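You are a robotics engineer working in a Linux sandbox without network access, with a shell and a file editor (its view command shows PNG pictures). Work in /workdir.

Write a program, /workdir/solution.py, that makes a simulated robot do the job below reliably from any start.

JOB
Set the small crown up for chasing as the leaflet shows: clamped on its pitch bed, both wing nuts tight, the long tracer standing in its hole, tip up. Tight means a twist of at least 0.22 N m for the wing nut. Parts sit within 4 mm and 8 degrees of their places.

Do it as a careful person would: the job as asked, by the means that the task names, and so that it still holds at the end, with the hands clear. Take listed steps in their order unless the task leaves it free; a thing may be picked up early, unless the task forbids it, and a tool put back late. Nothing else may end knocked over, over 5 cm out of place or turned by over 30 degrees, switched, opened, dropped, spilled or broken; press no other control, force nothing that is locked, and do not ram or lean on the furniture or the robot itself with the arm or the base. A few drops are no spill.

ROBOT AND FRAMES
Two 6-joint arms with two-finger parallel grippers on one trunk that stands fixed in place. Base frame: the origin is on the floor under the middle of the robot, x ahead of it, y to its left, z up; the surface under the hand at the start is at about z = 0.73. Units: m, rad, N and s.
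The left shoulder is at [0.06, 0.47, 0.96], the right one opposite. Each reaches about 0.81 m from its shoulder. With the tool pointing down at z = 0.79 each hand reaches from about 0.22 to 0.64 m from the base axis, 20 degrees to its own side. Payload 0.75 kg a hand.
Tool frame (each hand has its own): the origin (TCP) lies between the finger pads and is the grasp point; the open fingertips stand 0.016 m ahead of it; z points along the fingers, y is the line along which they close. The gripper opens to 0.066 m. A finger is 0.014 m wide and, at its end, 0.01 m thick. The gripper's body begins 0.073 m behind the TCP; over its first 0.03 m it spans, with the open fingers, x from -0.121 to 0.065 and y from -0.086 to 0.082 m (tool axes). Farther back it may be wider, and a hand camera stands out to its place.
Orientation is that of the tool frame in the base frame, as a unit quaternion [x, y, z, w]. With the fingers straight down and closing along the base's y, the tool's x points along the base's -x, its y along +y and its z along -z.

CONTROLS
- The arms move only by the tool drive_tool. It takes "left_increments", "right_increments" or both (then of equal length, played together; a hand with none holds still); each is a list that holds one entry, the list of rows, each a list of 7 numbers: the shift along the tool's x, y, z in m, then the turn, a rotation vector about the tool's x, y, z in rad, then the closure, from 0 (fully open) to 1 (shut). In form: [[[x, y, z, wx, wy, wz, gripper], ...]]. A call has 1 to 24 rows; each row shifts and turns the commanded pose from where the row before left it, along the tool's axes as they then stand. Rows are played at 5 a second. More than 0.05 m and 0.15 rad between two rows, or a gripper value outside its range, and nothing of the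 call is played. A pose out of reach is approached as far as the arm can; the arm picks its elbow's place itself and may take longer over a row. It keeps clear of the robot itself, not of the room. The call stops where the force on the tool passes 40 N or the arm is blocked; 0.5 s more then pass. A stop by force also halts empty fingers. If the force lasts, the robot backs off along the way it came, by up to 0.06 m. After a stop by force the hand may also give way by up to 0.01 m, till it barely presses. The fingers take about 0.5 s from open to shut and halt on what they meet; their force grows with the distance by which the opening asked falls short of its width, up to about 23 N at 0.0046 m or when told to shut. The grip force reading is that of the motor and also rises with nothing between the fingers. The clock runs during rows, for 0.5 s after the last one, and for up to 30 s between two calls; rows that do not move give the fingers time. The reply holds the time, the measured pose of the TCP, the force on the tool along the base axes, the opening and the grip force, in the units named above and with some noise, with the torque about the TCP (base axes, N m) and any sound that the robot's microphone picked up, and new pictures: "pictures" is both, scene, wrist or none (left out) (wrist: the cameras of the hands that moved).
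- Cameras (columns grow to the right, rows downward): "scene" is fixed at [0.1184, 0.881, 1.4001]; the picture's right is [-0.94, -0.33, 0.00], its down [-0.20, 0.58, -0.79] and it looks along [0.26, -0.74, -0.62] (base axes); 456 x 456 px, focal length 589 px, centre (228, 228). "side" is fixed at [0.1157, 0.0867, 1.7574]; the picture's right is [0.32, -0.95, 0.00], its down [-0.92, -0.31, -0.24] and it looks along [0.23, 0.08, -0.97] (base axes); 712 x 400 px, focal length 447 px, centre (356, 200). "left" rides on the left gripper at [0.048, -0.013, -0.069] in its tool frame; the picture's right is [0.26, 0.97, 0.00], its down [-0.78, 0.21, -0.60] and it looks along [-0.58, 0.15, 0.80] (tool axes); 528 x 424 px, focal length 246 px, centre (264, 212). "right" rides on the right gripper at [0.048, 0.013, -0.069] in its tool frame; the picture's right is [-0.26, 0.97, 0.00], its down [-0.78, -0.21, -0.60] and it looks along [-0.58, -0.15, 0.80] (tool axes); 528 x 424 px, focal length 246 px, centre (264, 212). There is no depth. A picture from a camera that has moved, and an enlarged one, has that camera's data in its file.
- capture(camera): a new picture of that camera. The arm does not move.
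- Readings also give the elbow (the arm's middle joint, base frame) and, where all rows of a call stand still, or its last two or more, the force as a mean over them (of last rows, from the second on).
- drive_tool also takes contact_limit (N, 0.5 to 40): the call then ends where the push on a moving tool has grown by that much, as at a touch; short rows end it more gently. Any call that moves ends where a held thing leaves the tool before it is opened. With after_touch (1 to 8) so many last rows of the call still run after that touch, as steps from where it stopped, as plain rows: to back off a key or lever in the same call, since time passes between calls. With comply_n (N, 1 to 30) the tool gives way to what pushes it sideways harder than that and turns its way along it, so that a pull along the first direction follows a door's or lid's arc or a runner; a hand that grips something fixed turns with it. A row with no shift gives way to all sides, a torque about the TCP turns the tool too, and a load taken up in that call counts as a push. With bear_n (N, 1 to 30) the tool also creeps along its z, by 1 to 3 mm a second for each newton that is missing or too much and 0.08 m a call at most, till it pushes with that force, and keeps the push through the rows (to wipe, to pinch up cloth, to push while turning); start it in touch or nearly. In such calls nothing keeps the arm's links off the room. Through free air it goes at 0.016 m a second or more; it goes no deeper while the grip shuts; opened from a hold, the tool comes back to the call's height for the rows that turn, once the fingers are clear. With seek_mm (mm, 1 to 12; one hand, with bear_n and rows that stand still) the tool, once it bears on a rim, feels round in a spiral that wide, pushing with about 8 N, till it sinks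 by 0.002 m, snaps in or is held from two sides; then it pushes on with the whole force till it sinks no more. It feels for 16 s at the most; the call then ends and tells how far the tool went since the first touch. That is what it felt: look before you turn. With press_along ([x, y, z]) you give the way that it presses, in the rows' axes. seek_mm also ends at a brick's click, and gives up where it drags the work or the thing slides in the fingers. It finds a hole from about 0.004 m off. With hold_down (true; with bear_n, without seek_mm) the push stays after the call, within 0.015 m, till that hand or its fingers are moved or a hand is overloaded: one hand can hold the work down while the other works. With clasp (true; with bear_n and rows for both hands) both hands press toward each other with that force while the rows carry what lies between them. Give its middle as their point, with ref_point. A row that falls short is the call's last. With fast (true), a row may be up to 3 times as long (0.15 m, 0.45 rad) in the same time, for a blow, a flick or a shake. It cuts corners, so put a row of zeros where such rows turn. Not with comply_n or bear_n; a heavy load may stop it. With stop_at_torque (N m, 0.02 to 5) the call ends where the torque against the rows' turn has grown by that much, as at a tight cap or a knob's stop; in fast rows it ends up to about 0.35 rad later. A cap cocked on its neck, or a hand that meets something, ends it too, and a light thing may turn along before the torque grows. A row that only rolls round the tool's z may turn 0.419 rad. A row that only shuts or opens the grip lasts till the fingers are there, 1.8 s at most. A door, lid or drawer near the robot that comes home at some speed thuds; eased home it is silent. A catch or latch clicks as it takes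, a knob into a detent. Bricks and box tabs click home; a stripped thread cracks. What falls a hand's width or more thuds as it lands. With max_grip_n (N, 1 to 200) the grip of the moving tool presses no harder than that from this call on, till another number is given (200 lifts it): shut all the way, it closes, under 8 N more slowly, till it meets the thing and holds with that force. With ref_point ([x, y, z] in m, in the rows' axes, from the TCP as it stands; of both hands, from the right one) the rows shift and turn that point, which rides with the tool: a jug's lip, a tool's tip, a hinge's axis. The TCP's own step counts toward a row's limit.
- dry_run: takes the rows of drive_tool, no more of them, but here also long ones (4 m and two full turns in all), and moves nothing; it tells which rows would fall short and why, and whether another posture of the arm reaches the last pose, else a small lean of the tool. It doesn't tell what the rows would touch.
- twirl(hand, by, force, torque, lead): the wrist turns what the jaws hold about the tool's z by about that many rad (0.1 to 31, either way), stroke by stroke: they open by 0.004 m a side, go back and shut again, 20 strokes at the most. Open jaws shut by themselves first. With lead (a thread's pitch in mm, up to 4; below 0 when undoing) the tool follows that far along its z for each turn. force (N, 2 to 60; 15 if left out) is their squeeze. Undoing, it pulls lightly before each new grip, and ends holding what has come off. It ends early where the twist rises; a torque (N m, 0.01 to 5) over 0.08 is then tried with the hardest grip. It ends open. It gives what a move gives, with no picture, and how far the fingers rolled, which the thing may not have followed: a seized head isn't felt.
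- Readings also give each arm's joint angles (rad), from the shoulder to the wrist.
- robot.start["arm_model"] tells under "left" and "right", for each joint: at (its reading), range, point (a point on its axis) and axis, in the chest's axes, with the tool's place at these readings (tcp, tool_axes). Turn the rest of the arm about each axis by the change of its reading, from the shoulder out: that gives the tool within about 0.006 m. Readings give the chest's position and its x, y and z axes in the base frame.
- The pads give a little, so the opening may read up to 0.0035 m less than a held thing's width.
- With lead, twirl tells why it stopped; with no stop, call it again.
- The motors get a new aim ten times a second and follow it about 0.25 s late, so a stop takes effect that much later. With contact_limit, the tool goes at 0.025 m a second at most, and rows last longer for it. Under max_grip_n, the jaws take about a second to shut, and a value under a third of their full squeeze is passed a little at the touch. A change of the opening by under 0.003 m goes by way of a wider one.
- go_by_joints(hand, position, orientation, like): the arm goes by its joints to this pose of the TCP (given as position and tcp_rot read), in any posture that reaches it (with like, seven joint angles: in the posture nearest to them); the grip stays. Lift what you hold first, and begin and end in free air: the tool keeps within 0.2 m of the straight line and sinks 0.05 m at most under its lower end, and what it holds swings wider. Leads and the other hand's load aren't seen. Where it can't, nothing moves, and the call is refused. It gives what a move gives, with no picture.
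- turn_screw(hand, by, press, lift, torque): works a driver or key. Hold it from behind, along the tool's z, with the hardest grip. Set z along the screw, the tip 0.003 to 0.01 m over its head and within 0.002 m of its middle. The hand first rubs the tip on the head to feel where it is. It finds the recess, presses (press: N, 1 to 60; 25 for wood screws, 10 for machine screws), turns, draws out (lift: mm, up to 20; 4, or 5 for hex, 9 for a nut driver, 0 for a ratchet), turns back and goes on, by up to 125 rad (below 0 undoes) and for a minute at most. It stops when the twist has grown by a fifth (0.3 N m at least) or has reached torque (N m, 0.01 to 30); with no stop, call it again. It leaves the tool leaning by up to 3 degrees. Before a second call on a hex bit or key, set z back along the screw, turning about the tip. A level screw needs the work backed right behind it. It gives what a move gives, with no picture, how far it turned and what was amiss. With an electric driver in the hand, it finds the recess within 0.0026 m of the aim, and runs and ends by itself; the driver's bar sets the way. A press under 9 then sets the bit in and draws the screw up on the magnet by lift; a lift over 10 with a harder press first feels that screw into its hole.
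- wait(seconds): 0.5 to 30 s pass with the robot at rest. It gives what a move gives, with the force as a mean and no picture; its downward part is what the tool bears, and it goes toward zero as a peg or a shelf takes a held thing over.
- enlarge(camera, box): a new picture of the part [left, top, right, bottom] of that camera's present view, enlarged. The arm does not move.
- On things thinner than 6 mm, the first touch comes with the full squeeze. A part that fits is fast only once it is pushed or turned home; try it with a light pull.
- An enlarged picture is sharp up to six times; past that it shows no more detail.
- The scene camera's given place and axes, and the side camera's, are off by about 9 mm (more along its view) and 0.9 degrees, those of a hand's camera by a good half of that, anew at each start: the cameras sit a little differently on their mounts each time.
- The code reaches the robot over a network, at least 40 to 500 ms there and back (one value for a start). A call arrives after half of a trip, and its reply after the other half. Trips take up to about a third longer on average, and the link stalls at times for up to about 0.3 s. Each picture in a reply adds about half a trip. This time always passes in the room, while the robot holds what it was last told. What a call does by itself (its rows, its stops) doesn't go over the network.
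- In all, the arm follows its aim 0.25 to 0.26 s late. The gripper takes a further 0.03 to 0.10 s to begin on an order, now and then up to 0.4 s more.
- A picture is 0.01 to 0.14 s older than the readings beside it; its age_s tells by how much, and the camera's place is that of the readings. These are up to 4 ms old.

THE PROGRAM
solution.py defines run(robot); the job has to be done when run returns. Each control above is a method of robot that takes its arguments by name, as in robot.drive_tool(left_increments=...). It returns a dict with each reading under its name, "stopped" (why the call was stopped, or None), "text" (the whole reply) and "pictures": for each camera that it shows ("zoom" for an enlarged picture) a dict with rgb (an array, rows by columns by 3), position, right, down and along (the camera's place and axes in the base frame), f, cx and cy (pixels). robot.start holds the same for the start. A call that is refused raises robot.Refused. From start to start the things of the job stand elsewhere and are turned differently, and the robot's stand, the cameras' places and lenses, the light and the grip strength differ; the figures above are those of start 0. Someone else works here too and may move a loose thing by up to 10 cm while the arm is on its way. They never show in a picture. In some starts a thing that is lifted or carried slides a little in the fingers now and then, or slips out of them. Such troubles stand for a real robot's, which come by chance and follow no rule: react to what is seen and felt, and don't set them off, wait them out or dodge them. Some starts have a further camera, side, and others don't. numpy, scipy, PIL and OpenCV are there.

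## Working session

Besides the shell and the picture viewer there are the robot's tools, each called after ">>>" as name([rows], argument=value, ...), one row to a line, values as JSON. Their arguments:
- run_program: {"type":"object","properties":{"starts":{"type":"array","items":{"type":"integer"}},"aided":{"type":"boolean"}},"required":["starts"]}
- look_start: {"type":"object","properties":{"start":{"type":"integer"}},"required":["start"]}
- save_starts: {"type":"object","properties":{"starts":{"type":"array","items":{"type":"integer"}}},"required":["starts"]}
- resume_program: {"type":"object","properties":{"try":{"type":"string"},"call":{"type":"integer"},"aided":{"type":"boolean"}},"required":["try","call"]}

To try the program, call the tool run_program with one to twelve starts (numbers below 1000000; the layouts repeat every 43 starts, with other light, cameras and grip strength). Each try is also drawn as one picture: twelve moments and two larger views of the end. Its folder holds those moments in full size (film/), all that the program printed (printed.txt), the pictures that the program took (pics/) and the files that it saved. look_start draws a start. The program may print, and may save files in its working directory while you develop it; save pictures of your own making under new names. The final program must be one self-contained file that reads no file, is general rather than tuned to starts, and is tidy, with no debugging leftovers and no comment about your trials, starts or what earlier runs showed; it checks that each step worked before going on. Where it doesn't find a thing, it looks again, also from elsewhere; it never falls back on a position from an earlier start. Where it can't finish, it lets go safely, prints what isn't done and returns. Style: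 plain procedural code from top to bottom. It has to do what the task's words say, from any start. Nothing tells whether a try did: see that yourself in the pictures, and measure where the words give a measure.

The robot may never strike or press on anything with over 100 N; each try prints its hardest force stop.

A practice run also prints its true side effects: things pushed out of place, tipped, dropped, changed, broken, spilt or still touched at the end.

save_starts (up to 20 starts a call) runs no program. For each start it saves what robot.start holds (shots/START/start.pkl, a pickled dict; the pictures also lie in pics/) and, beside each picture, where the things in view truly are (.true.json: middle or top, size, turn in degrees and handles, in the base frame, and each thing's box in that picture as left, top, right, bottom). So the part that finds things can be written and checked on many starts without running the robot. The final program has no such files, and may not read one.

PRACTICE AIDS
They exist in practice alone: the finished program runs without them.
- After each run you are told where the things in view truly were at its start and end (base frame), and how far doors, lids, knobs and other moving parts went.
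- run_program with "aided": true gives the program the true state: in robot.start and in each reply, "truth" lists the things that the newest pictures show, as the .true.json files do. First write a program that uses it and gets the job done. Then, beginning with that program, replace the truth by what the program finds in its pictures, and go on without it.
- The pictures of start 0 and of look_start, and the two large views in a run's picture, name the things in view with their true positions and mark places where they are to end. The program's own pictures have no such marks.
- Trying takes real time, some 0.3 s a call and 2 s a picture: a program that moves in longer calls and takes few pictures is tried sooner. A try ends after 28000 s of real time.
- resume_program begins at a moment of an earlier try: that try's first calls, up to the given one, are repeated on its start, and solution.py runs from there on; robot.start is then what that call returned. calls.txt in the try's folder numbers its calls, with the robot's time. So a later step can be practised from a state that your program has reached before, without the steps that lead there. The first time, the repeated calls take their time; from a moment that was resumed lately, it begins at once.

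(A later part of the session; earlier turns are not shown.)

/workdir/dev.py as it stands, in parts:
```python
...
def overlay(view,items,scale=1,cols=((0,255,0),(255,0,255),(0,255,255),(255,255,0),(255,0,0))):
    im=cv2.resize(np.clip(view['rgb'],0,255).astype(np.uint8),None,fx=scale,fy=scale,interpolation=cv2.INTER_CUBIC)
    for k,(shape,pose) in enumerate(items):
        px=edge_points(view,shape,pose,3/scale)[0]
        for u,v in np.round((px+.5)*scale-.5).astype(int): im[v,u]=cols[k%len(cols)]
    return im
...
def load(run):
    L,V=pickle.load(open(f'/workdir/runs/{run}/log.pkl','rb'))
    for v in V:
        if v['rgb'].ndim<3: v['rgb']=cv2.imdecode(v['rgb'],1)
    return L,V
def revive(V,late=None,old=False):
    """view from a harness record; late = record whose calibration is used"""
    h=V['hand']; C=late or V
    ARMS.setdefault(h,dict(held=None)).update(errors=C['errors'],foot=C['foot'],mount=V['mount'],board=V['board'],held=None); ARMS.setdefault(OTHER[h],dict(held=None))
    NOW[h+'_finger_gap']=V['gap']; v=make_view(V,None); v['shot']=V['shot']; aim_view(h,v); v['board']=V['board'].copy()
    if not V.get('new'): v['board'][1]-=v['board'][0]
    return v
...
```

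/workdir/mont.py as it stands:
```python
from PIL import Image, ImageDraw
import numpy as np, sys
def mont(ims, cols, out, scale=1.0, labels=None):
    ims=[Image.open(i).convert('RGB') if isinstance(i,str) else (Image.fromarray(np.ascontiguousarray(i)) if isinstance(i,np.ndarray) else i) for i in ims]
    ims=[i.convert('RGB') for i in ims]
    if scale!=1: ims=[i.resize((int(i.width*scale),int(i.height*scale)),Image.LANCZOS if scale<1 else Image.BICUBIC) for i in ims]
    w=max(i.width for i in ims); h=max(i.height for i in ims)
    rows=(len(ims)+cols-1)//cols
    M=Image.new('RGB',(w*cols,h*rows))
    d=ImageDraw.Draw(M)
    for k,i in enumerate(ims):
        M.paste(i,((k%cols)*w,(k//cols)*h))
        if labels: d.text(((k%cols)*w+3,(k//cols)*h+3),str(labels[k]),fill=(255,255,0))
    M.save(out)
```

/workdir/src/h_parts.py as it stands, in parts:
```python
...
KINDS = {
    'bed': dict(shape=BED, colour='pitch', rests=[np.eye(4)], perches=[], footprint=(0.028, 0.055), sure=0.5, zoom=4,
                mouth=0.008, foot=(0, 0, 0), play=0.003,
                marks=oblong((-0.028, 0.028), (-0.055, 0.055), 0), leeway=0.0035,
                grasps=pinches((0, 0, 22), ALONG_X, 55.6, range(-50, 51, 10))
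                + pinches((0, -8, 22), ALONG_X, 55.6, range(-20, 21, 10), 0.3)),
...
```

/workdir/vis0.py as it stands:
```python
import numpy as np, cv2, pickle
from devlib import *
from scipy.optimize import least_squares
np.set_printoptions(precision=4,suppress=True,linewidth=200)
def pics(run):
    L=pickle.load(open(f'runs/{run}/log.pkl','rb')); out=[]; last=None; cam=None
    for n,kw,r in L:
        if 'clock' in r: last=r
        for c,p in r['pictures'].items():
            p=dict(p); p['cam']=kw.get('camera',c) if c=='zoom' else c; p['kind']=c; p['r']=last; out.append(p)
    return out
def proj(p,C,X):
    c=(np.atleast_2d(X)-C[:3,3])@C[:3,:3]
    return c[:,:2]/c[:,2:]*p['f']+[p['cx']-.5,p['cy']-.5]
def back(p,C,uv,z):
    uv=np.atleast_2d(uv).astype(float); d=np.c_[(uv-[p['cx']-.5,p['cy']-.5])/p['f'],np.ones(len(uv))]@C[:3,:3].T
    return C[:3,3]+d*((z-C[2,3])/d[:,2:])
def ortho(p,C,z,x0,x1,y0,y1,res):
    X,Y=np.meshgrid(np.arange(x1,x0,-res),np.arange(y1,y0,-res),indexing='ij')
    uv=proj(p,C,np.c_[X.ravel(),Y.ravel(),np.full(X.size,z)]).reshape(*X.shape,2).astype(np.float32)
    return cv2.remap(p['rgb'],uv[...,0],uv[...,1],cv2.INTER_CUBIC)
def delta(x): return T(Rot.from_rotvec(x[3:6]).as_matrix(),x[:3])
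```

```bash
cd /workdir && cut -c1-190 runs/032_start3/printed.txt | head -120
```

```text
#46  study bed s0.76 [ 81.3 183.7  -0.2] [ -0.2  -0.  -94.6] T[ 0.4 -0.3 -0.2] y175.0 t0
#48  study crown s0.64 [-40.  245.   35.8] [-27.4  89.6  62.9] T[0.  0.  0.8] y0.0 t90
#52  study bar s0.79 [  19.9 -189.5   11.3] [-0.2 -0.7 -0.2] T[-0.1  0.5 -0.3] y-90.0 t0
#55  study nut s0.68 [ 203.9 -155.3    0.2] [ 0.1 -0.4 52.4] T[-0.1 -0.4  0.2] y-128.0 t0
#58  study other nut s0.73 [ -61.2 -321.8    0.2] [   0.1    0.3 -146.6] T[-0.3  0.2  0.1] y34.0 t0
#61  study tracer s0.60 [ 133.1 -285.3   17.6] [-155.4   86.5 -155. ] T[ 0.3 -0.3 -1.4] y-90.0 t90
CK ready call 61
#61 plan bed ('left', np.int64(9), '[ 0.  24.5 23.7] [0. 0. 0.]', True, 2.4) 0.1s
#66  confirm bed True s0.73 moved [-0.  -0.3 -0.5] [-0.2  0.8 -0.7] T[ 0.6 -0.6 -0.7] y175.0 t0
#75   lower 8 [ 0.   1.1 -1.7] [ 0.7 -0.3  0.1] F [-1.6, 0.9, 2.4]
#78   held True s0.72 moved [ 0.4 -0.3 -0.8] [ 0.7  3.1 -1.1] gap 0.0561 at [ 77.4 186.4  36.9] [  1.3   1.2 -94. ] T[ 0.   0.1 -0.1] y175.0 t1
#80   sight left True [ 0.1  0.4 -0.2 -1.1  0.7 -0.1]
#80   held True s0.76 moved [0.4 0.1 0.4] [-1.3 -1.9  0.3] gap 0.0561 at [-3.9 26.  68.3] [-1.8 -1.  -0.6] T[-0.2 -0.5 -0.8] y-91.0 t2
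#94   lower 13 [0.2 1.  1. ] [ 0.2 -0.3  0.1] F [-5.4, 6.5, 7.6]
#95   held True s0.74 moved [-0.5  0.1  0.2] [-0.2 -0.2  0.1] gap 0.0561 at [ 0.3 25.1 23.4] [ 0.  -0.4 -0.1] T[ 0.2  0.1 -0.6] y-90.0 t0
#99  confirm bed True s0.70 moved [-0.4 -0.2 -1.2] [-0.3  0.  -0.2] T[-0.4 -0.6 -1.5] y-90.0 t0
#99 SEAT bed left t 213.4
CK bed call 99
#99 plan crown ('left', np.int64(7), '[ 0.  19.8 70.2] [-90.  90.   0.]', True, 2.9) 0.1s
#101  confirm crown True s0.62 moved [-0.9  0.2  0.4] [1.  0.1 0.3] T[0.1 0.2 1.2] y0.0 t90
#110   lower 8 [ 0.3  0.2 -0.6] [-0.2 -0.2  0.2] F [-0.6, 0.1, 2.8]
#113   held True s0.60 moved [ 0.1 -0.1  2.8] [-1.4 -0.3 -0.6] gap 0.0576 at [-43.5 246.3  75.6] [-39.8  88.4  51. ] T[0.5 1.3 0.6] y8.0 t91
#115   sight left True [ 0.   0.1 -0.1 -0.6  0.1 -0. ]
#115   held True s0.59 moved [ 0.7 -0.   0.1] [-0.5  1.7 -0.2] gap 0.0576 at [ -0.9  18.4 114. ] [-6.8 88.2 83.3] T[ 0.1  1.4 -0. ] y-7.0 t90
#125   lower 9 [ 0.3  0.1 11.1] [-0.6 -0.7 -0.2] F [-3.2, 3.1, -2.6]
#128   sight left True [ 0.   0.1  0.  -0.3  0.1  0. ]
#128   held True s0.56 moved [-0.2  0.1  0.1] [-0.1 -0.  -0. ] gap 0.0576 at [  0.3  20.  116.8] [-107.7   89.7  -17.8] T[ 0.3  1.  -0.2] y-31.0 t88
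#142   lower 13 [ 0.2 -0.3  1.7] [-0.7 -0.1  0.1] F [4.9, -6.4, 10.7]
#143   held True s0.62 moved [ 0.1 -0.1  0.2] [0.7 1.2 0.1] gap 0.0576 at [ 0.1 19.7 70.7] [ 50.9  89.2 140.9] T[ 1.1  1.7 -0.3] y-24.0 t88
#146  confirm crown True s0.66 moved [-0.8 -1.5  1.1] [-0.1  0.1 -0.1] T[0.2 0.3 0.3] y-17.0 t89
#146 SEAT crown left t 283.3
CK crown call 146
#146 plan bar ('right', np.int64(13), '[-30.  -70.   34.6] [  0.   0. 180.]', False, 4.2) 2.0s
#149  confirm bar True s0.82 moved [-0.2 -0.3  1.2] [-0.1  0.7  0.1] T[-0.3  0.2  0.8] y-90.0 t0
#159   lower 9 [1.2 0.7 0.4] [-0.1  0.5 -0.1] F [-0.7, 0.0, 1.9]
#162   held True s0.74 moved [-0.1 -0.3  0.5] [ 0.5 -0.1 -0.1] gap 0.0227 at [  19.3 -189.3   53.6] [-0.4  0.6  0.5] T[-0.6  0.7  0. ] y-89.0 t1
#162  put_down 
#165   held True s0.70 moved [ 0.5 -0.2  1.9] [-0.   2.1  0.1] gap 0.0227 at [-29.1 -69.2  81.2] [ -0.7  -1.7 180. ] T[-0.  -0.2 -0.4] y90.0 t2
#175   lower 9 [0.3 0.5 1. ] [ 0.1 -0.2  0.2] F [-0.7, -1.7, 8.2]
#177 plan bar ('left', np.int64(13), '[  0.  46. 103.] [0. 0. 0.]', True, 2.0) 0.0s
#180  confirm bar True s0.81 moved [ 0.3  0.8 -0.5] [ 1.6 -0.7 -0.1] T[ 0.2  0.7 -0.5] y90.0 t0
#191   lower 10 [-0.8  0.5 -0.9] [ 0.2  0.6 -0.1] F [-6.3, 8.9, 2.0]
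#194   held True s0.67 moved [-0.4  0.4  0.3] [-2.2 -0.7  0.2] gap 0.0229 at [-31.5 -67.5  77.3] [ -4.2   0.9 179.7] T[-0.6  0.2 -1.3] y90.0 t1
#197   sight left True [-0.1 -0.   0.  -0.1 -0.1  0.1]
#197   held True s0.73 moved [ 0.1 -0.4 -1.3] [ 1.1  1.1 -0.6] gap 0.0229 at [  0.4  49.3 148.2] [ 1.5 -1.   0.6] T[1.3 0.2 0.6] y-90.0 t4
#215   lower 17 [1.1 0.5 1.5] [-0.6 -0.5 -0.1] F [5.2, -5.3, 11.7]
#216   held True s0.77 moved [-0.   0.1  0. ] [-0.4 -0.4  0. ] gap 0.0228 at [  1.1  46.3 103.5] [-0.9 -0.  -0.1] T[ 1.1  0.4 -0.1] y-90.0 t1
#219  confirm bar True s0.80 moved [-0.3 -0.6 -0.8] [-0.9  0.6 -0.3] T[-0.2 -0.6 -0.4] y-90.0 t0
#219 SEAT bar left t 407.6
CK bar call 219
#219 plan nut ('right', np.int64(0), '[-60.  -70.   31.6] [0. 0. 0.]', False, 5.8) 2.7s
#223  confirm nut True s0.51 moved [-0.3 -0.8  0.7] [-0.2 -0.3 -0.1] T[-0.5 -1.1  0.8] y-128.0 t0
#230   lower 6 [-1.6 -1.1 -3.3] [-0.2  0.2 -0.3] F [-13.1, -6.6, 3.5]
#234   held True s0.62 moved [-0.9 -0.4  1.4] [-0.2  0.1 -0.3] gap 0.0169 at [ 205.  -156.4   42.7] [-0.5 -0.1 52.2] T[-0.   0.7 -0.4] y-128.0 t0
#234  put_down 
#237   held True s0.63 moved [ 0.6 -0.  -0.4] [ 0.3  0.6 -0.2] gap 0.0169 at [-64.7 -68.6  74.9] [-0.4  0.7  0.1] T[ 0.5  0.5 -0.1] y-180.0 t1
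#249   lower 11 [0.8 0.8 1.6] [ 0.3 -0.1  0.3] F [-1.9, -1.2, 8.9]
#251 plan nut ('left', np.int64(5), '[ 68.   46.  122.5] [0. 0. 0.]', True, 2.1) 0.1s
#256  confirm nut True s0.74 moved [0.5 0.7 0.5] [ 0.2 -0.1  0.4] T[-0.6 -0.4  0. ] y-180.0 t0
#263   lower 6 [-0.4 -1.7 -0.2] [-0.7  0.1  0.3] F [2.5, -4.1, 2.6]
#267   held True s0.68 moved [ 1.4  0.1 -0.3] [-1.7  0.5  0.5] gap 0.0168 at [-59.9 -69.1  72.6] [-1.4 -0.3  0.1] T[ 1.1  0.2 -0.4] y-180.0 t1
#269   sight left True [-0.  -0.   0.  -0.1 -0.  -0.1]
#270   held True s0.59 moved [-0.   0.1  0.5] [ 0.1  0.2 -0. ] gap 0.0168 at [ 68.8  48.5 168.8] [ 0.  -0.3  0.2] T[ 0.8  0.5 -1.3] y-180.0 t0
#281   lower 10 [ 0.4 -0.   2.1] [-0.3 -0.   0. ] F [7.5, -6.8, 9.2]
#283   held True s0.59 moved [ 1.  -0.1  1.6] [-0.6  1.1  3.4] gap 0.0163 at [ 69.6  46.1 122.2] [-0.3 -1.  -3.4] T[1.4 0.1 0.1] y177.0 t0
#286   sight left True [-0.  0.  0.  0.  0. -0.]
#287   held True s0.62 moved [0.5 0.  3.6] [-0.   0.6  0.6] gap 0.0154 at [ 69.7  47.5 164.8] [ 0.1 -0.5 -0.8] T[ 0.6  0.5 -0.3] y179.0 t0
#299   lower 11 [ 0.7 -0.1  2. ] [-0.3 -0.5  0. ] F [-7.9, 8.2, 6.7]
#301   held True s0.61 moved [ 0.9 -0.1  1.2] [0.2 0.  0.1] gap 0.0149 at [ 69.7  46.2 122.4] [-0.1 -0.5 -0. ] T[1.6 0.2 0.4] y-180.0 t0
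#302   LOST nut [67. 46. 15.]
#304  study nut s0.00 NONE [-16.  59.  11.] T[ 68  46 133] y-174.0 t0
#307  study nut s0.05 NONE [-82. 137.  11.] T[ 68  46 133] y-174.0 t0
#310  study nut s0.00 NONE [-46.  17.  11.] T[ 68  46 133] y-174.0 t0
#321  study nut s0.01 NONE [ 212. -211.   11.] T[ 68  46 133] y-174.0 t0
#323  study nut s0.00 NONE [ 119. -199.   11.] T[ 68  46 133] y-174.0 t0
#325  study nut s0.00 NONE [  68. -307.   11.] T[ 68  46 133] y-174.0 t0
#328  study nut s0.00 NONE [269. 302.  11.] T[ 68  46 133] y-174.0 t0
#330  study nut s0.00 NONE [176. 365.  11.] T[ 68  46 133] y-174.0 t0
#332  study nut s0.00 NONE [101. 311.  11.] T[ 68  46 133] y-174.0 t0
#334  study nut s0.00 NONE [173. 137.  11.] T[ 68  46 133] y-174.0 t0
#336  study nut s0.00 NONE [107. 230.  11.] T[ 68  46 133] y-174.0 t0
#338  study nut s0.00 NONE [188. 134.  11.] T[ 68  46 133] y-174.0 t0
#354  study nut s0.00 NONE [173.  -7.  11.] T[ 68  46 133] y-174.0 t0
#356  study nut s0.00 NONE [269. -76.  11.] T[ 68  46 133] y-174.0 t0
#359  study nut s0.28 NONE [56. 86. 11.] T[ 68  46 133] y-174.0 t0
#363  study nut s0.00 NONE [125.  47.  11.] T[ 68  46 133] y-174.0 t0
#366  study nut s0.19 NONE [113.  65.  11.] T[ 68  46 133] y-174.0 t0
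#385  study nut s0.00 NONE [  11. -148.   11.] T[ 68  46 133] y-174.0 t0
#387  study nut s0.00 NONE [ 116. -175.   11.] T[ 68  46 133] y-174.0 t0
#389  study nut s0.00 NONE [  35. -142.   11.] T[ 68  46 133] y-174.0 t0
#392  study nut s0.00 NONE [128.   5.  11.] T[ 68  46 133] y-174.0 t0
#394  study nut s0.03 NONE [ 41. -22.  11.] T[ 68  46 133] y-174.0 t0
#396  study nut s0.00 NONE [  17. -130.   11.] T[ 68  46 133] y-174.0 t0
#400  study nut s0.29 NONE [101.  41.  11.] T[ 68  46 133] y-174.0 t0
#403  study nut s0.36 NONE [ 44. -52.  11.] T[ 68  46 133] y-174.0 t0
#403 SEAT nut FAILED t 838.1
CK nut call 403
RESULT a wing nut is not on its stud and tight calls 404 t 846.5
```

```bash
cd /workdir && grep -v "^CK" runs/032_start42/printed.txt | cut -c1-170 | awk '/SEAT bar/{f=1} f' | grep -v "sight right" | head -150
```

```text
#201 SEAT bar right t 295.6
#201 plan other nut ('right', np.int64(27), '[ 68.   46.  122.5] [  0.   0. 135.]', True, 3.3) 0.0s
#204  confirm other nut True s0.61 moved [ 0.   0.1 -0.7] [0.2 0.  0.1] T[ 0.2 -0.2 -0.6] y146.0 t0
#213   lower 8 [0.9 0.3 0.2] [ 0.2 -1.  -0. ] F [2.3, 0.6, 2.7]
#217   held True s0.67 moved [-0.4  0.5  0.1] [-0.4 -0.3  0.2] gap 0.0394 at [ 193.7 -135.    41.5] [ -0.2   0.1 146.2] T[-0.3  0.  -0.6] y146.0 t1
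#220   held True s0.66 moved [ 0.1 -0.1  0.5] [-1.   0.8 -0.6] gap 0.0394 at [ 64.9  47.  167. ] [  0.9  -0.8 136.3] T[ 1.1 -0.  -1.1] y135.0 t1
#231   lower 10 [ 0.7 -0.   0.7] [ 0.6 -0.7 -0.2] F [11.9, 12.5, 3.4]
#233   held True s0.68 moved [ 0.5  0.2 -0.2] [0.4 0.4 0.7] gap 0.0399 at [ 68.1  45.8 122.2] [ -0.6   0.1 134. ] T[ 0.1 -0.2  0.2] y134.0 t0
#237  confirm other nut True s0.60 moved [ 0.8 -0.  -0.1] [ 0.6 -0.4 -0.7] T[ 0.8 -0.2  0.4] y134.0 t0
#237 SEAT other nut right t 333.0
#239     see True s0.77 [ 68.5  46.3 122.1] [  0.1  -0.1 134.4] T[0. 0. 0.] y134.0 t0
#247   lower 7 [1.2 0.2 6.8] [ 0.7 -0.6 -0.1] F [11.9, 11.5, 0.6]
#253    stroke [ 69.2  46.2 140.9] -1.52>2.89 tw 0.05 see True s0.76 [ 68.4  46.  121.5] [ -0.3  -0.2 105.5] T[ 0.   0.  -0.6] y-75.0 t0
#261    stroke [ 67.9  46.6 133.7] -0.99>2.89 tw 0.09 see True s0.76 [ 68.7  45.8 120.9] [ -0.1   0.5 108.9] T[ 0.   0.  -0.2] y109.0 t0
#269    stroke [ 69.5  46.7 136.6] -1.00>2.89 tw 0.01 see True s0.76 [ 68.5  45.7 120. ] [ -0.3   0.1 107.1] T[ 0.   0.  -0.1] y-73.0 t0
#276    stroke [ 67.6  45.6 133. ] -1.00>2.90 tw 0.03 see True s0.76 [ 68.6  45.9 119.4] [ -0.2   0.1 103.8] T[ 0.   0.  -0.6] y104.0 t0
#282    stroke [ 67.9  46.3 131.5] -0.99>2.89 tw 0.07 see True s0.74 [ 68.4  45.7 118.9] [ -0.    0.1 103.8] T[ 0.   0.  -0.1] y-76.0 t0
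#288    stroke [ 69.   47.4 130.6] -0.99>2.90 tw 0.04 see True s0.74 [ 68.3  45.9 118.3] [ -0.1   0.  104.5] T[ 0.   0.  -0.7] y104.0 t0
#295    stroke [ 66.3  46.4 129. ] -1.00>2.90 tw 0.03 see True s0.76 [ 68.6  46.1 117.8] [ -0.1  -0.  106. ] T[ 0.   0.  -0.2] y-74.0 t0
#301    stroke [ 68.3  46.5 129.8] -0.99>2.90 tw 0.05 see True s0.74 [ 68.4  46.1 117.3] [ -0.1   0.2 105. ] T[0.  0.  0.3] y105.0 t0
#308    stroke [ 68.1  46.5 128.5] -0.98>2.89 tw 0.07 see True s0.73 [ 68.5  46.2 116.7] [ -0.2  -0.1 106.5] T[ 0.   0.  -0.4] y-74.0 t0
#314    stroke [ 69.   45.5 131.8] -0.99>2.89 tw 0.08 see True s0.74 [ 68.4  46.  116. ] [ -0.1  -0.2 106.6] T[ 0.  0. -0.] y106.0 t0
#321    stroke [ 68.5  45.9 133.1] -1.00>2.90 tw 0.04 see True s0.75 [ 68.5  46.1 115.4] [ -0.3  -0.1 105.7] T[0.  0.  0.4] y-75.0 t0
  [325 drive_tool] STOP stopped in row 21 (right hand): the torque grew by the amount asked; the commanded pose is now the measured one
#330    stroke [ 67.   45.8 129.5] -0.99>2.67 tw 0.35 see True s0.75 [ 68.5  45.9 114.8] [ -0.2   0.2 116.2] T[ 0.   0.  -0.2] y116.0 t0
#344    stroke [ 67.5  47.  131.8] -1.23>-0.41 tw 0.46 see True s0.74 [ 68.3  45.8 114.1] [ -0.2  -0.2 114.6] T[ 0.   0.  -0.9] y114.0 t0
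#345 TIGHTEN other nut True t 519.1
#345 plan nut ('right', np.int64(6), '[-68.   46.  122.5] [  0.   0. -90.]', True, 2.0) 0.0s
#349  confirm nut True s0.74 moved [-0.  -0.6  0.6] [-0.2  0.3 -0. ] T[ 0.3 -0.7  0.6] y-112.0 t0
#358   lower 8 [-0.1  0.   0.3] [-0.  -0.2 -0.2] F [0.6, -0.3, 3.5]
#362   held True s0.73 moved [-0.2  0.4  1.2] [-0.2 -0.4  0. ] gap 0.0164 at [  85.  -367.5   42.8] [ 0.5  0.3 68.1] T[ 0.1 -0.5 -1.2] y-112.0 t1
#365   held True s0.65 moved [-0.1 -0.1  0.5] [0.  0.5 0.1] gap 0.0164 at [-73.1  45.5 166.2] [ -0.3   0.5 -89.7] T[ 1.  -0.6 -0.8] y90.0 t0
#376   lower 10 [0.5 0.1 1.4] [0.2 0.3 0.1] F [6.4, 9.8, 12.2]
#378   held True s0.67 moved [-0.   0.1  0.2] [-0.1  0.6 -3. ] gap 0.016 at [-67.4  46.1 122.7] [ -0.2   0.8 -87. ] T[ 0.6 -0.1  0.7] y93.0 t0
#382  confirm nut True s0.67 moved [0.5 0.2 0.9] [0.2 0.  3.2] T[0.5 0.2 1.4] y93.0 t0
#382 SEAT nut right t 559.4
#384     see True s0.78 [-67.7  45.8 123.1] [-0.1 -0.1 93. ] T[0. 0. 1.] y93.0 t0
#391   lower 6 [-0.9 -2.7 -2.4] [-0.7 -0.1  0.2] F [-4.3, -6.7, -0.1]
#398    stroke [-68.9  43.3 132.6] -0.62>2.74 tw 0.12 see True s0.72 [-67.6  46.1 122.4] [ -0.2  -0.1 119.8] T[0.  0.  0.4] y-60.0 t0
#451    stroke [-66.7  46.8 136.3] -1.15>2.88 tw 0.09 see True s0.73 [-67.8  46.2 122. ] [ -0.1   0.  121.1] T[0. 0. 1.] y121.0 t0
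#458    stroke [-68.   45.7 134.8] -1.03>2.89 tw 0.05 see True s0.71 [-67.6  46.3 121.2] [ -0.1   0.5 119.8] T[0.  0.  0.1] y-60.0 t0
#466    stroke [-67.5  45.2 131.9] -1.00>2.89 tw 0.02 see True s0.69 [-67.6  46.2 120.2] [ -0.1   0.7 118.6] T[0.  0.  0.1] y118.0 t0
#473    stroke [-68.1  46.  134.2] -1.01>2.89 tw 0.08 see True s0.70 [-67.5  46.2 119.5] [ -0.    0.4 122.9] T[0.  0.  0.5] y-57.0 t0
#480    stroke [-67.2  47.3 131.7] -1.13>2.90 tw 0.05 see True s0.69 [-67.6  46.5 118.9] [ -0.1   0.7 119.9] T[ 0.   0.  -0.2] y120.0 t0
#486    stroke [-68.5  47.2 131.6] -1.00>2.89 tw 0.05 see True s0.73 [-67.6  46.1 118.1] [ -0.2   0.6 121.6] T[0.  0.  0.1] y-59.0 t0
#493    stroke [-68.7  46.5 130.7] -1.11>2.89 tw 0.08 see True s0.73 [-67.6  46.2 117.9] [ -0.2   0.3 121.9] T[ 0.   0.  -0.2] y122.0 t0
#500    stroke [-67.8  46.  130.8] -1.11>2.89 tw 0.02 see True s0.72 [-67.4  46.2 117.1] [ -0.2   0.5 122.3] T[0. 0. 0.] y-58.0 t0
#507    stroke [-68.3  45.8 129.2] -1.12>2.89 tw 0.08 see True s0.69 [-67.8  46.3 116.6] [ -0.1   0.2 121.9] T[0.  0.  0.5] y122.0 t0
#514    stroke [-67.7  46.9 130.6] -1.11>2.90 tw 0.08 see True s0.74 [-67.8  46.4 115.8] [  0.2   0.6 122.3] T[ 0.   0.  -0.3] y-58.0 t0
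#521    stroke [-68.7  46.  129. ] -1.12>2.89 tw 0.04 see True s0.70 [-67.8  46.5 115.4] [  0.1   0.1 122.9] T[0.  0.  0.4] y123.0 t0
  [525 drive_tool] STOP stopped in row 10 (right hand): the torque grew by the amount asked; the commanded pose is now the measured one
#530    stroke [-68.5  45.3 129.4] -1.13>0.65 tw 0.61 see True s0.71 [-68.4  46.1 114.3] [-0.2  0.1 66.7] T[ 0.   0.  -0.7] y67.0 t0
#531 TIGHTEN nut True t 788.6
#534     see True s0.72 [ 68.5  46.3 114.4] [ -0.1   0.3 114.3] T[ 0.   0.  -0.6] y114.0 t0
#539   lower 4 [ 0.4  0.4 14.4] [ 0.6 -0.2  0.2] F [11.2, 12.5, 1.8]
#590    stroke [ 68.4  46.4 145.7] -1.19>2.83 tw 0.00 see True s0.73 [ 68.6  46.1 114.6] [ -0.2   0.1 114.3] T[ 0.   0.  -0.5] y114.0 t0
  [596 drive_tool] STOP stopped in row 5 (right hand): the torque grew by the amount asked; the commanded pose is now the measured one
  [599 drive_tool] STOP stopped in row 1 (right hand): the held thing left the tool; the commanded pose is now the measured one
#602    stroke [ 69.9  46.2 133.6] -1.18>-0.30 tw 0.40 see True s0.73 [ 67.9  45.8 114.1] [  0.2  -0.1 104.8] T[ 0.  0. -1.] y105.0 t0
#603 TIGHTEN other nut True t 872.8
#603 plan tracer ('right', np.int64(40), '[ -90.  -270.     4.9] [-120.   90.    0.]', False, 8.3) 1.0s
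#608  confirm tracer True s0.71 moved [-0.1 -0.4  0. ] [ 0.4 -0.1  0.3] T[ 0.6 -0.4 -1. ] y-90.0 t90
#618   lower 9 [ 0.3 -0.7 -0.1] [-0.  -0.5  0.1] F [1.4, 0.7, 3.7]
#622   held True s0.73 moved [-1.4  0.   0.3] [2.4 4.  0.8] gap 0.0092 at [ 130.7 -286.7   59.8] [-148.7   85.  -149.3] T[ 1.9 -0.7 -1.2] y-90.0 t91
#622  put_down 
#625   held True s0.65 moved [-0.2 -0.   0.6] [ 0.2 -0.7 -0.1] gap 0.0092 at [ -87.8 -268.3   49.5] [-28.9  89.2  90.8] T[-0.9  1.8 -1.5] y30.0 t87
#635   lower 9 [ 0.3 -0.3  0.6] [ 0.1 -0.8 -0.3] F [2.5, 1.2, 5.6]
#637 plan tracer ('right', np.int64(57), '[  0.  -85.   58.3] [0. 0. 0.]', True, 5.8) 1.7s
#641  confirm tracer True s0.75 moved [-0.8  3.7  4.6] [ 1.5  4.5 -0.1] T[-1.9  5.9  4.5] y30.0 t90
#650   lower 8 [-0.  -0.7 -0.5] [ 0.3 -0.  -0.2] F [-3.7, -4.6, 3.4]
#654   held True s0.68 moved [-2.2  0.5  8.4] [-3.3 -3.1  2.1] gap 0.0094 at [ -88.5 -272.6   48.1] [-56.7  89.3  63.1] T[ 1.4 -0.4 -0.9] y30.0 t90
#658   held True s0.41 moved [-0.6  0.4 -0.6] [ 0.  -1.9 -0.8] gap 0.0094 at [ -1.2 -84.6 104.3] [-0.8  1.9  0.9] T[-0.2 -0.5 -1.5] y-89.0 t0
#671   lower 12 [-1.2 -1.5 -0.3] [-0.2 -0.  -0.1] F [-1.4, -2.3, 4.6]
#673   held FAIL s0.16 moved [0. 0. 0.] [0. 0. 0.] gap 0.0093 at [ -1.2 -86.4  57. ] [-0.2 -0.  -0.1] T[-0.2 -0.4 -1.8] y-89.0 t1
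#677   held True s0.38 moved [ 0.1 -0.2  0.1] [ 1.6 -0.8 -0.2] gap 0.0093 at [ -0.7 -85.3 103.4] [0.4 1.  1.6] T[-0.7 -1.3 -1.4] y-88.0 t1
#692   lower 14 [-0.4 -0.7  0. ] [-0.   0.2  0.1] F [-2.3, -5.2, 4.4]
#694   held FAIL s0.15 moved [0. 0. 0.] [0. 0. 0.] gap 0.0093 at [ -0.2 -85.7  57.3] [-0.   0.2  0.1] T[-0.2 -0.7 -0.5] y-89.0 t0
#698   held True s0.39 moved [-0.1 -0.  -0.2] [ 0.6 -1.7 -0.6] gap 0.0093 at [ -0.1 -86.1 104.5] [-0.4  1.8  0.7] T[-0.1 -1.1 -1.3] y-89.0 t0
#713   lower 14 [-1.1 -1.6  0.2] [-0.5  0.5  0. ] F [-2.9, -6.1, 5.7]
#715   held FAIL s0.17 moved [0. 0. 0.] [0. 0. 0.] gap 0.0093 at [ -0.7 -86.2  57.5] [-0.5  0.5  0. ] T[-0.7 -1.2 -0.3] y-89.0 t0
#719   held True s0.42 moved [-0.5  0.1 -0.2] [ 0.2 -1.6 -0. ] gap 0.0093 at [ -0.  -85.9 104.3] [0.3 1.6 0. ] T[-0.  -0.9 -0.5] y-90.0 t1
#730   lower 10 [ 2.5  0.8 17. ] [ 0.3 -0.9  0.2] F [-4.2, -5.7, 10.1]
#734   held True s0.49 moved [-1.1  0.5 -2.1] [-1.2 -9.  -1.1] gap 0.0093 at [ -2.1 -86.7 102. ] [-1.8  8.9 -0.7] T[-2.1 -1.7 -0.8] y-90.0 t3
#734  put_down BACK
#738   held True s0.68 moved [ 0.2 -0.5  2. ] [0.5 2.8 0.8] gap 0.0093 at [ -90.6 -267.    52.6] [ 28.3  82.8 147.4] T[ 1.3 -0.8  0.6] y29.0 t81
#748   lower 9 [ 0.3  0.6 -0.7] [ 0.2 -0.1  0.1] F [0.7, 2.1, 4.1]
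#750 plan tracer ('right', np.int64(59), '[  0.  -85.   58.3] [0. 0. 0.]', True, 4.7) 2.3s
#752  confirm tracer True s0.78 moved [-2.5  6.7  0.1] [-0.   0.2 -1.8] T[-1.3  4.6  4.6] y28.0 t90
#760   lower 7 [-0.5 -0.8  0.4] [-0.4 -0.1  0.4] F [-2.6, -4.3, 3.5]
#764   held True s0.67 moved [-1.8  1.   7.8] [-3.  -5.1  2.5] gap 0.0094 at [ -89.7 -265.5   48.8] [-155.3   88.5  -36.5] T[ 1.2 -1.3 -0.2] y28.0 t90
#768   held FAIL s0.27 moved [0. 0. 0.] [0. 0. 0.] gap 0.0094 at [ -0.8 -86.3 104. ] [-0.3 -0.2  0.5] T[ 0.2 -1.3 -1.8] y-89.0 t2
#768  put_down BACK
#772   held True s0.68 moved [-0.1  0.  -0.1] [-0.  -0.2 -0.2] gap 0.0094 at [ -94.1 -260.1   54.6] [ 48.1  85.2 166.4] T[ 1.8 -1.   0.6] y28.0 t85
#782   lower 9 [ 0. -1. -1.] [ 0.2  0.4 -0.1] F [-2.1, -3.2, 3.0]
#784 plan tracer ('right', np.int64(61), '[  0.  -85.   58.3] [0. 0. 0.]', True, 4.7) 1.8s
#786  confirm tracer True s0.78 moved [-3.   5.5 -0.2] [-0.1  0.1 -1.2] T[-1.3  5.1  4.5] y27.0 t90
#794   lower 7 [-0.9 -1.   0.7] [-0.4  0.1 -0.1] F [-3.3, -4.0, 3.7]
#798   held True s0.69 moved [-1.4  1.1  8.1] [-3.5 -5.2  2.8] gap 0.0093 at [ -93.  -260.    48.9] [-154.7   88.3  -37.1] T[ 1.9 -0.8 -0.1] y27.0 t90
#802   held FAIL s0.20 moved [0. 0. 0.] [0. 0. 0.] gap 0.0093 at [ -0.5 -86.  103.3] [-0.1  0.1  0.1] T[-0.5 -1.  -1.5] y-89.0 t2
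#802  put_down BACK
#806   held True s0.67 moved [ 0.   0.  -0.1] [ 0.3  0.1 -0.3] gap 0.0093 at [ -97.1 -253.7   55.4] [ 44.3  84.8 160.9] T[ 1.8 -1.5  0.4] y26.0 t85
#814   lower 7 [0.6 0.4 0.7] [ 0.7 -0.1  0. ] F [-1.1, 1.0, 3.6]
#816 plan tracer ('right', np.int64(56), '[  0.  -85.   58.3] [0. 0. 0.]', True, 4.8) 2.4s
#819  confirm tracer True s0.77 moved [-1.6  1.8 -5.5] [-1.5 -3.4 -1.2] T[ 0.2 -0.1 -1. ] y26.0 t90
#828   lower 8 [ 0.4 -0.2  3.7] [-0.3 -0.6  0.2] F [-5.4, -4.8, 18.2]
#832  study tracer s0.73 [ -96.9 -251.9    4.1] [-14.2  89.4 101.6] T[ 1.   0.3 -0.9] y26.0 t90
#832  TAKE FAILED tracer 0.066
#832 plan tracer ('right', np.int64(41), '[ -90.  -270.     4.9] [-120.   90.    0.]', False, 8.5) 2.2s
#835  confirm tracer True s0.66 moved [ 0.1 -0.3  0.1] [0.4 0.2 0.1] T[ 1.  -0.  -0.8] y26.0 t90
#843   lower 7 [0.9 0.2 0.7] [ 0.4 -0.4 -0.2] F [0.5, 1.7, 3.1]
#847   held True s0.70 moved [-1.7  0.4  2.4] [ 1.  -2.   0.3] gap 0.0092 at [ -97.9 -255.6   44.5] [146.6  88.6 -97.9] T[ 1.  -1.4 -3.5] y25.0 t90
#847  put_down 
#850   held True s0.63 moved [ 0.9 -0.3 -2.3] [1.9 2.2 0. ] gap 0.0092 at [ -90.9 -268.6   52.2] [ 38.5  87.  158.7] T[ 1.  -0.4 -0.8] y30.0 t89
#860   lower 9 [0.5 0.2 0.5] [ 0.  -0.4 -0.1] F [1.1, 0.2, 8.1]
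#862 plan tracer ('right', np.int64(55), '[  0.  -85.   58.3] [0. 0. 0.]', True, 5.8) 3.0s
#865  confirm tracer True s0.78 moved [-0.9  4.4  4. ] [ 2.1  3.4 -0. ] T[-1.   3.6  3.9] y30.0 t90
#874   lower 8 [ 1.   0.4 -0.3] [-0.1 -0.3 -0.1] F [-1.4, -1.5, 3.2]
#878   held True s0.66 moved [-1.8  0.6  6.3] [-0.3 -2.9  0.6] gap 0.0089 at [ -87.1 -270.1   47.6] [  69.7   88.8 -171.2] T[ 0.8 -0.9 -0.4] y29.0 t90
#882   held True s0.42 moved [-1.5  0.1 -0.5] [-0.4 -2.4 -0.7] gap 0.0089 at [ -1.  -84.9 102.8] [-1.1  2.5  0.1] T[-1.  -0.9 -1. ] y-90.0 t1
#896   lower 13 [-1.1 -1.3 -0.6] [-0.3 -0.3  0.5] F [-2.4, -5.3, 4.0]
#898   held FAIL s0.21 moved [0. 0. 0.] [0. 0. 0.] gap 0.0089 at [ -1.4 -86.   56.7] [-0.3 -0.3  0.5] T[-0.4 -1.  -2.1] y-89.0 t1
#902   held True s0.44 moved [ 0.8  0.  -0.5] [-0.1 -1.5  0.3] gap 0.0089 at [ -1.5 -85.1 103.4] [ 0.   1.9 -0.1] T[-0.5 -1.1 -1.4] y-90.0 t1
#912   lower 9 [ 1.4  0.4 16.6] [ 0.1 -1.4 -0.1] F [-4.6, -5.1, 7.8]
#916   held True s0.52 moved [-0.1  0.  -0.5] [-0.4 -2.9 -0.5] gap 0.0089 at [ -1.3 -86.3 101.7] [-1.   3.2 -0.1] T[-0.2 -1.3 -1.1] y-90.0 t1
#930   lower 13 [-1.6 -1.8  0.3] [-0.1  0.1  0.1] F [-3.9, -5.1, 7.1]
#932   held FAIL s0.21 moved [0. 0. 0.] [0. 0. 0.] gap 0.0089 at [ -1.5 -86.7  57.6] [-0.1  0.1  0.1] T[-0.5 -0.7 -1.2] y-89.0 t1
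#936   held True s0.50 moved [ 0.3 -0.   0.3] [0.4 0.3 0.6] gap 0.0089 at [  0.1 -86.4 103.3] [ 0.5 -0.3  0. ] T[ 0.1 -1.4 -0.5] y-90.0 t2
#946   lower 9 [ 1.6  0.9 18.3] [ 0.  -0.2 -0.1] F [-5.2, -8.3, 8.3]
#950   held True s0.59 moved [-0.7  0.1 -0.5] [-0.4 -3.7 -0.4] gap 0.0089 at [  0.2 -87.1 103.5] [-0.6  3.3 -0.5] T[-0.8 -1.1 -1.3] y-90.0 t1
#959   lower 8 [ 1.6  0.5 18.1] [ 0.6 -1.4  0.7] F [-4.0, -8.1, 9.1]
#960  put_down BACK
#964   held True s0.63 moved [ 1.1 -0.2 -0.2] [0.8 2.4 0.5] gap 0.0089 at [ -92.2 -264.    54.3] [ 22.5  83.6 141.8] T[0.7 0.1 0.3] y29.0 t85
#974   lower 9 [-0.4 -0.  -0.5] [-0.1 -0.2  0.3] F [-1.4, -1.2, 3.8]
#976 plan tracer ('right', np.int64(56), '[  0.  -85.   58.3] [0. 0. 0.]', True, 4.8) 2.1s
#979  confirm tracer True s0.78 moved [-1.8 -1.4 -4.9] [-2.1 -2.1 -0.2] T[ 0.2 -0.8 -1. ] y30.0 t90
#988   lower 8 [0.4 1.4 3.9] [-0.2 -0.7  0.2] F [-5.3, -3.3, 16.3]
#992  study tracer s0.74 [ -92.2 -266.5    3.9] [ -5.1  89.4 114.8] T[ 0.7 -0.3 -1.1] y30.0 t90
#992  TAKE FAILED tracer 0.0659
#992 plan tracer ('right', np.int64(41), '[ -90.  -270.     4.9] [-120.   90.    0.]', False, 8.5) 1.8s
#995  confirm tracer True s0.68 moved [ 0.  -0.2  0.4] [0.4 0.  0.1] T[ 0.8 -0.6 -0.7] y30.0 t90
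#1003   lower 7 [0.7 0.2 0.1] [ 0.2 -0.3 -0.1] F [0.4, 1.6, 3.0]
#1007   held True s0.70 moved [-0.3  0.6  0.2] [-1.1 -0.   0.5] gap 0.0091 at [ -92.6 -268.3   47.6] [-59.2  88.2  60.2] T[ 0.3 -1.1 -1.4] y30.0 t90
#1007  put_down 
#1010   held True s0.67 moved [-0.6 -0.2  1.8] [-0.5 -1.5 -0.3] gap 0.0091 at [ -89.7 -272.5   49. ] [-164.7   88.1  -44.4] T[ 1.2 -1.3 -2. ] y30.0 t91
#1019   lower 8 [-0.3 -0.   0.7] [0.  0.7 0.1] F [-0.3, 0.2, 2.5]
#1021 plan tracer ('right', np.int64(54), '[  0.  -85.   58.3] [0. 0. 0.]', True, 5.8) 1.5s
#1024  confirm tracer True s0.71 moved [-1.1  0.8 -0.8] [ 0.6  0.2 -0. ] T[-0.2 -0.  -0.9] y30.0 t90
#1033   lower 8 [0.2 0.4 3.6] [-0.4 -0.6  0.5] F [-7.5, -1.5, 24.1]
#1037  study tracer s0.73 [ -90.8 -269.2    4.4] [-40.2  89.8  79.8] T[ 0.1  0.  -0.6] y30.0 t90
#1037  TAKE FAILED tracer 0.0662
```

```bash
cd /workdir && export OMP_NUM_THREADS=1 && cat > vw.py <<'EOF'
"""vw.py run n [n ...]: the views taken at these calls, with the fit drawn (plain view before a zoom too)"""
from dev import *
L,V=load(sys.argv[1]); ims=[];lab=[]
for n in map(int,sys.argv[2:]):
    k=max(i for i,v in enumerate(V) if v['n']<=n); v=V[k]
    for u in ([V[k-1]] if v['f']>300 else [])+[v]:
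        w=revive(u); f=v.get('fit')
        w['rgb']=255*(np.clip(w['rgb'],0,255)/255)**.7
        ims.append(cv2.resize(overlay(w,[(KINDS[f[0]]['shape'],f[1])] if f and f[1] is not None else []),(528,424))); lab.append('%d %s'%(u['n'],v.get('tags','')))
mont(ims,4 if len(ims)>6 else 3 if len(ims)!=4 else 2,'pics/m.png',.75 if len(ims)>6 else 1,labels=lab)
EOF
python3 vw.py 032_start3 267 270 283 301 && cp pics/m.png pics/m1.png && python3 vw.py 032_start42 641 654 658 673 1135 1155
```

```text
(no output)
```

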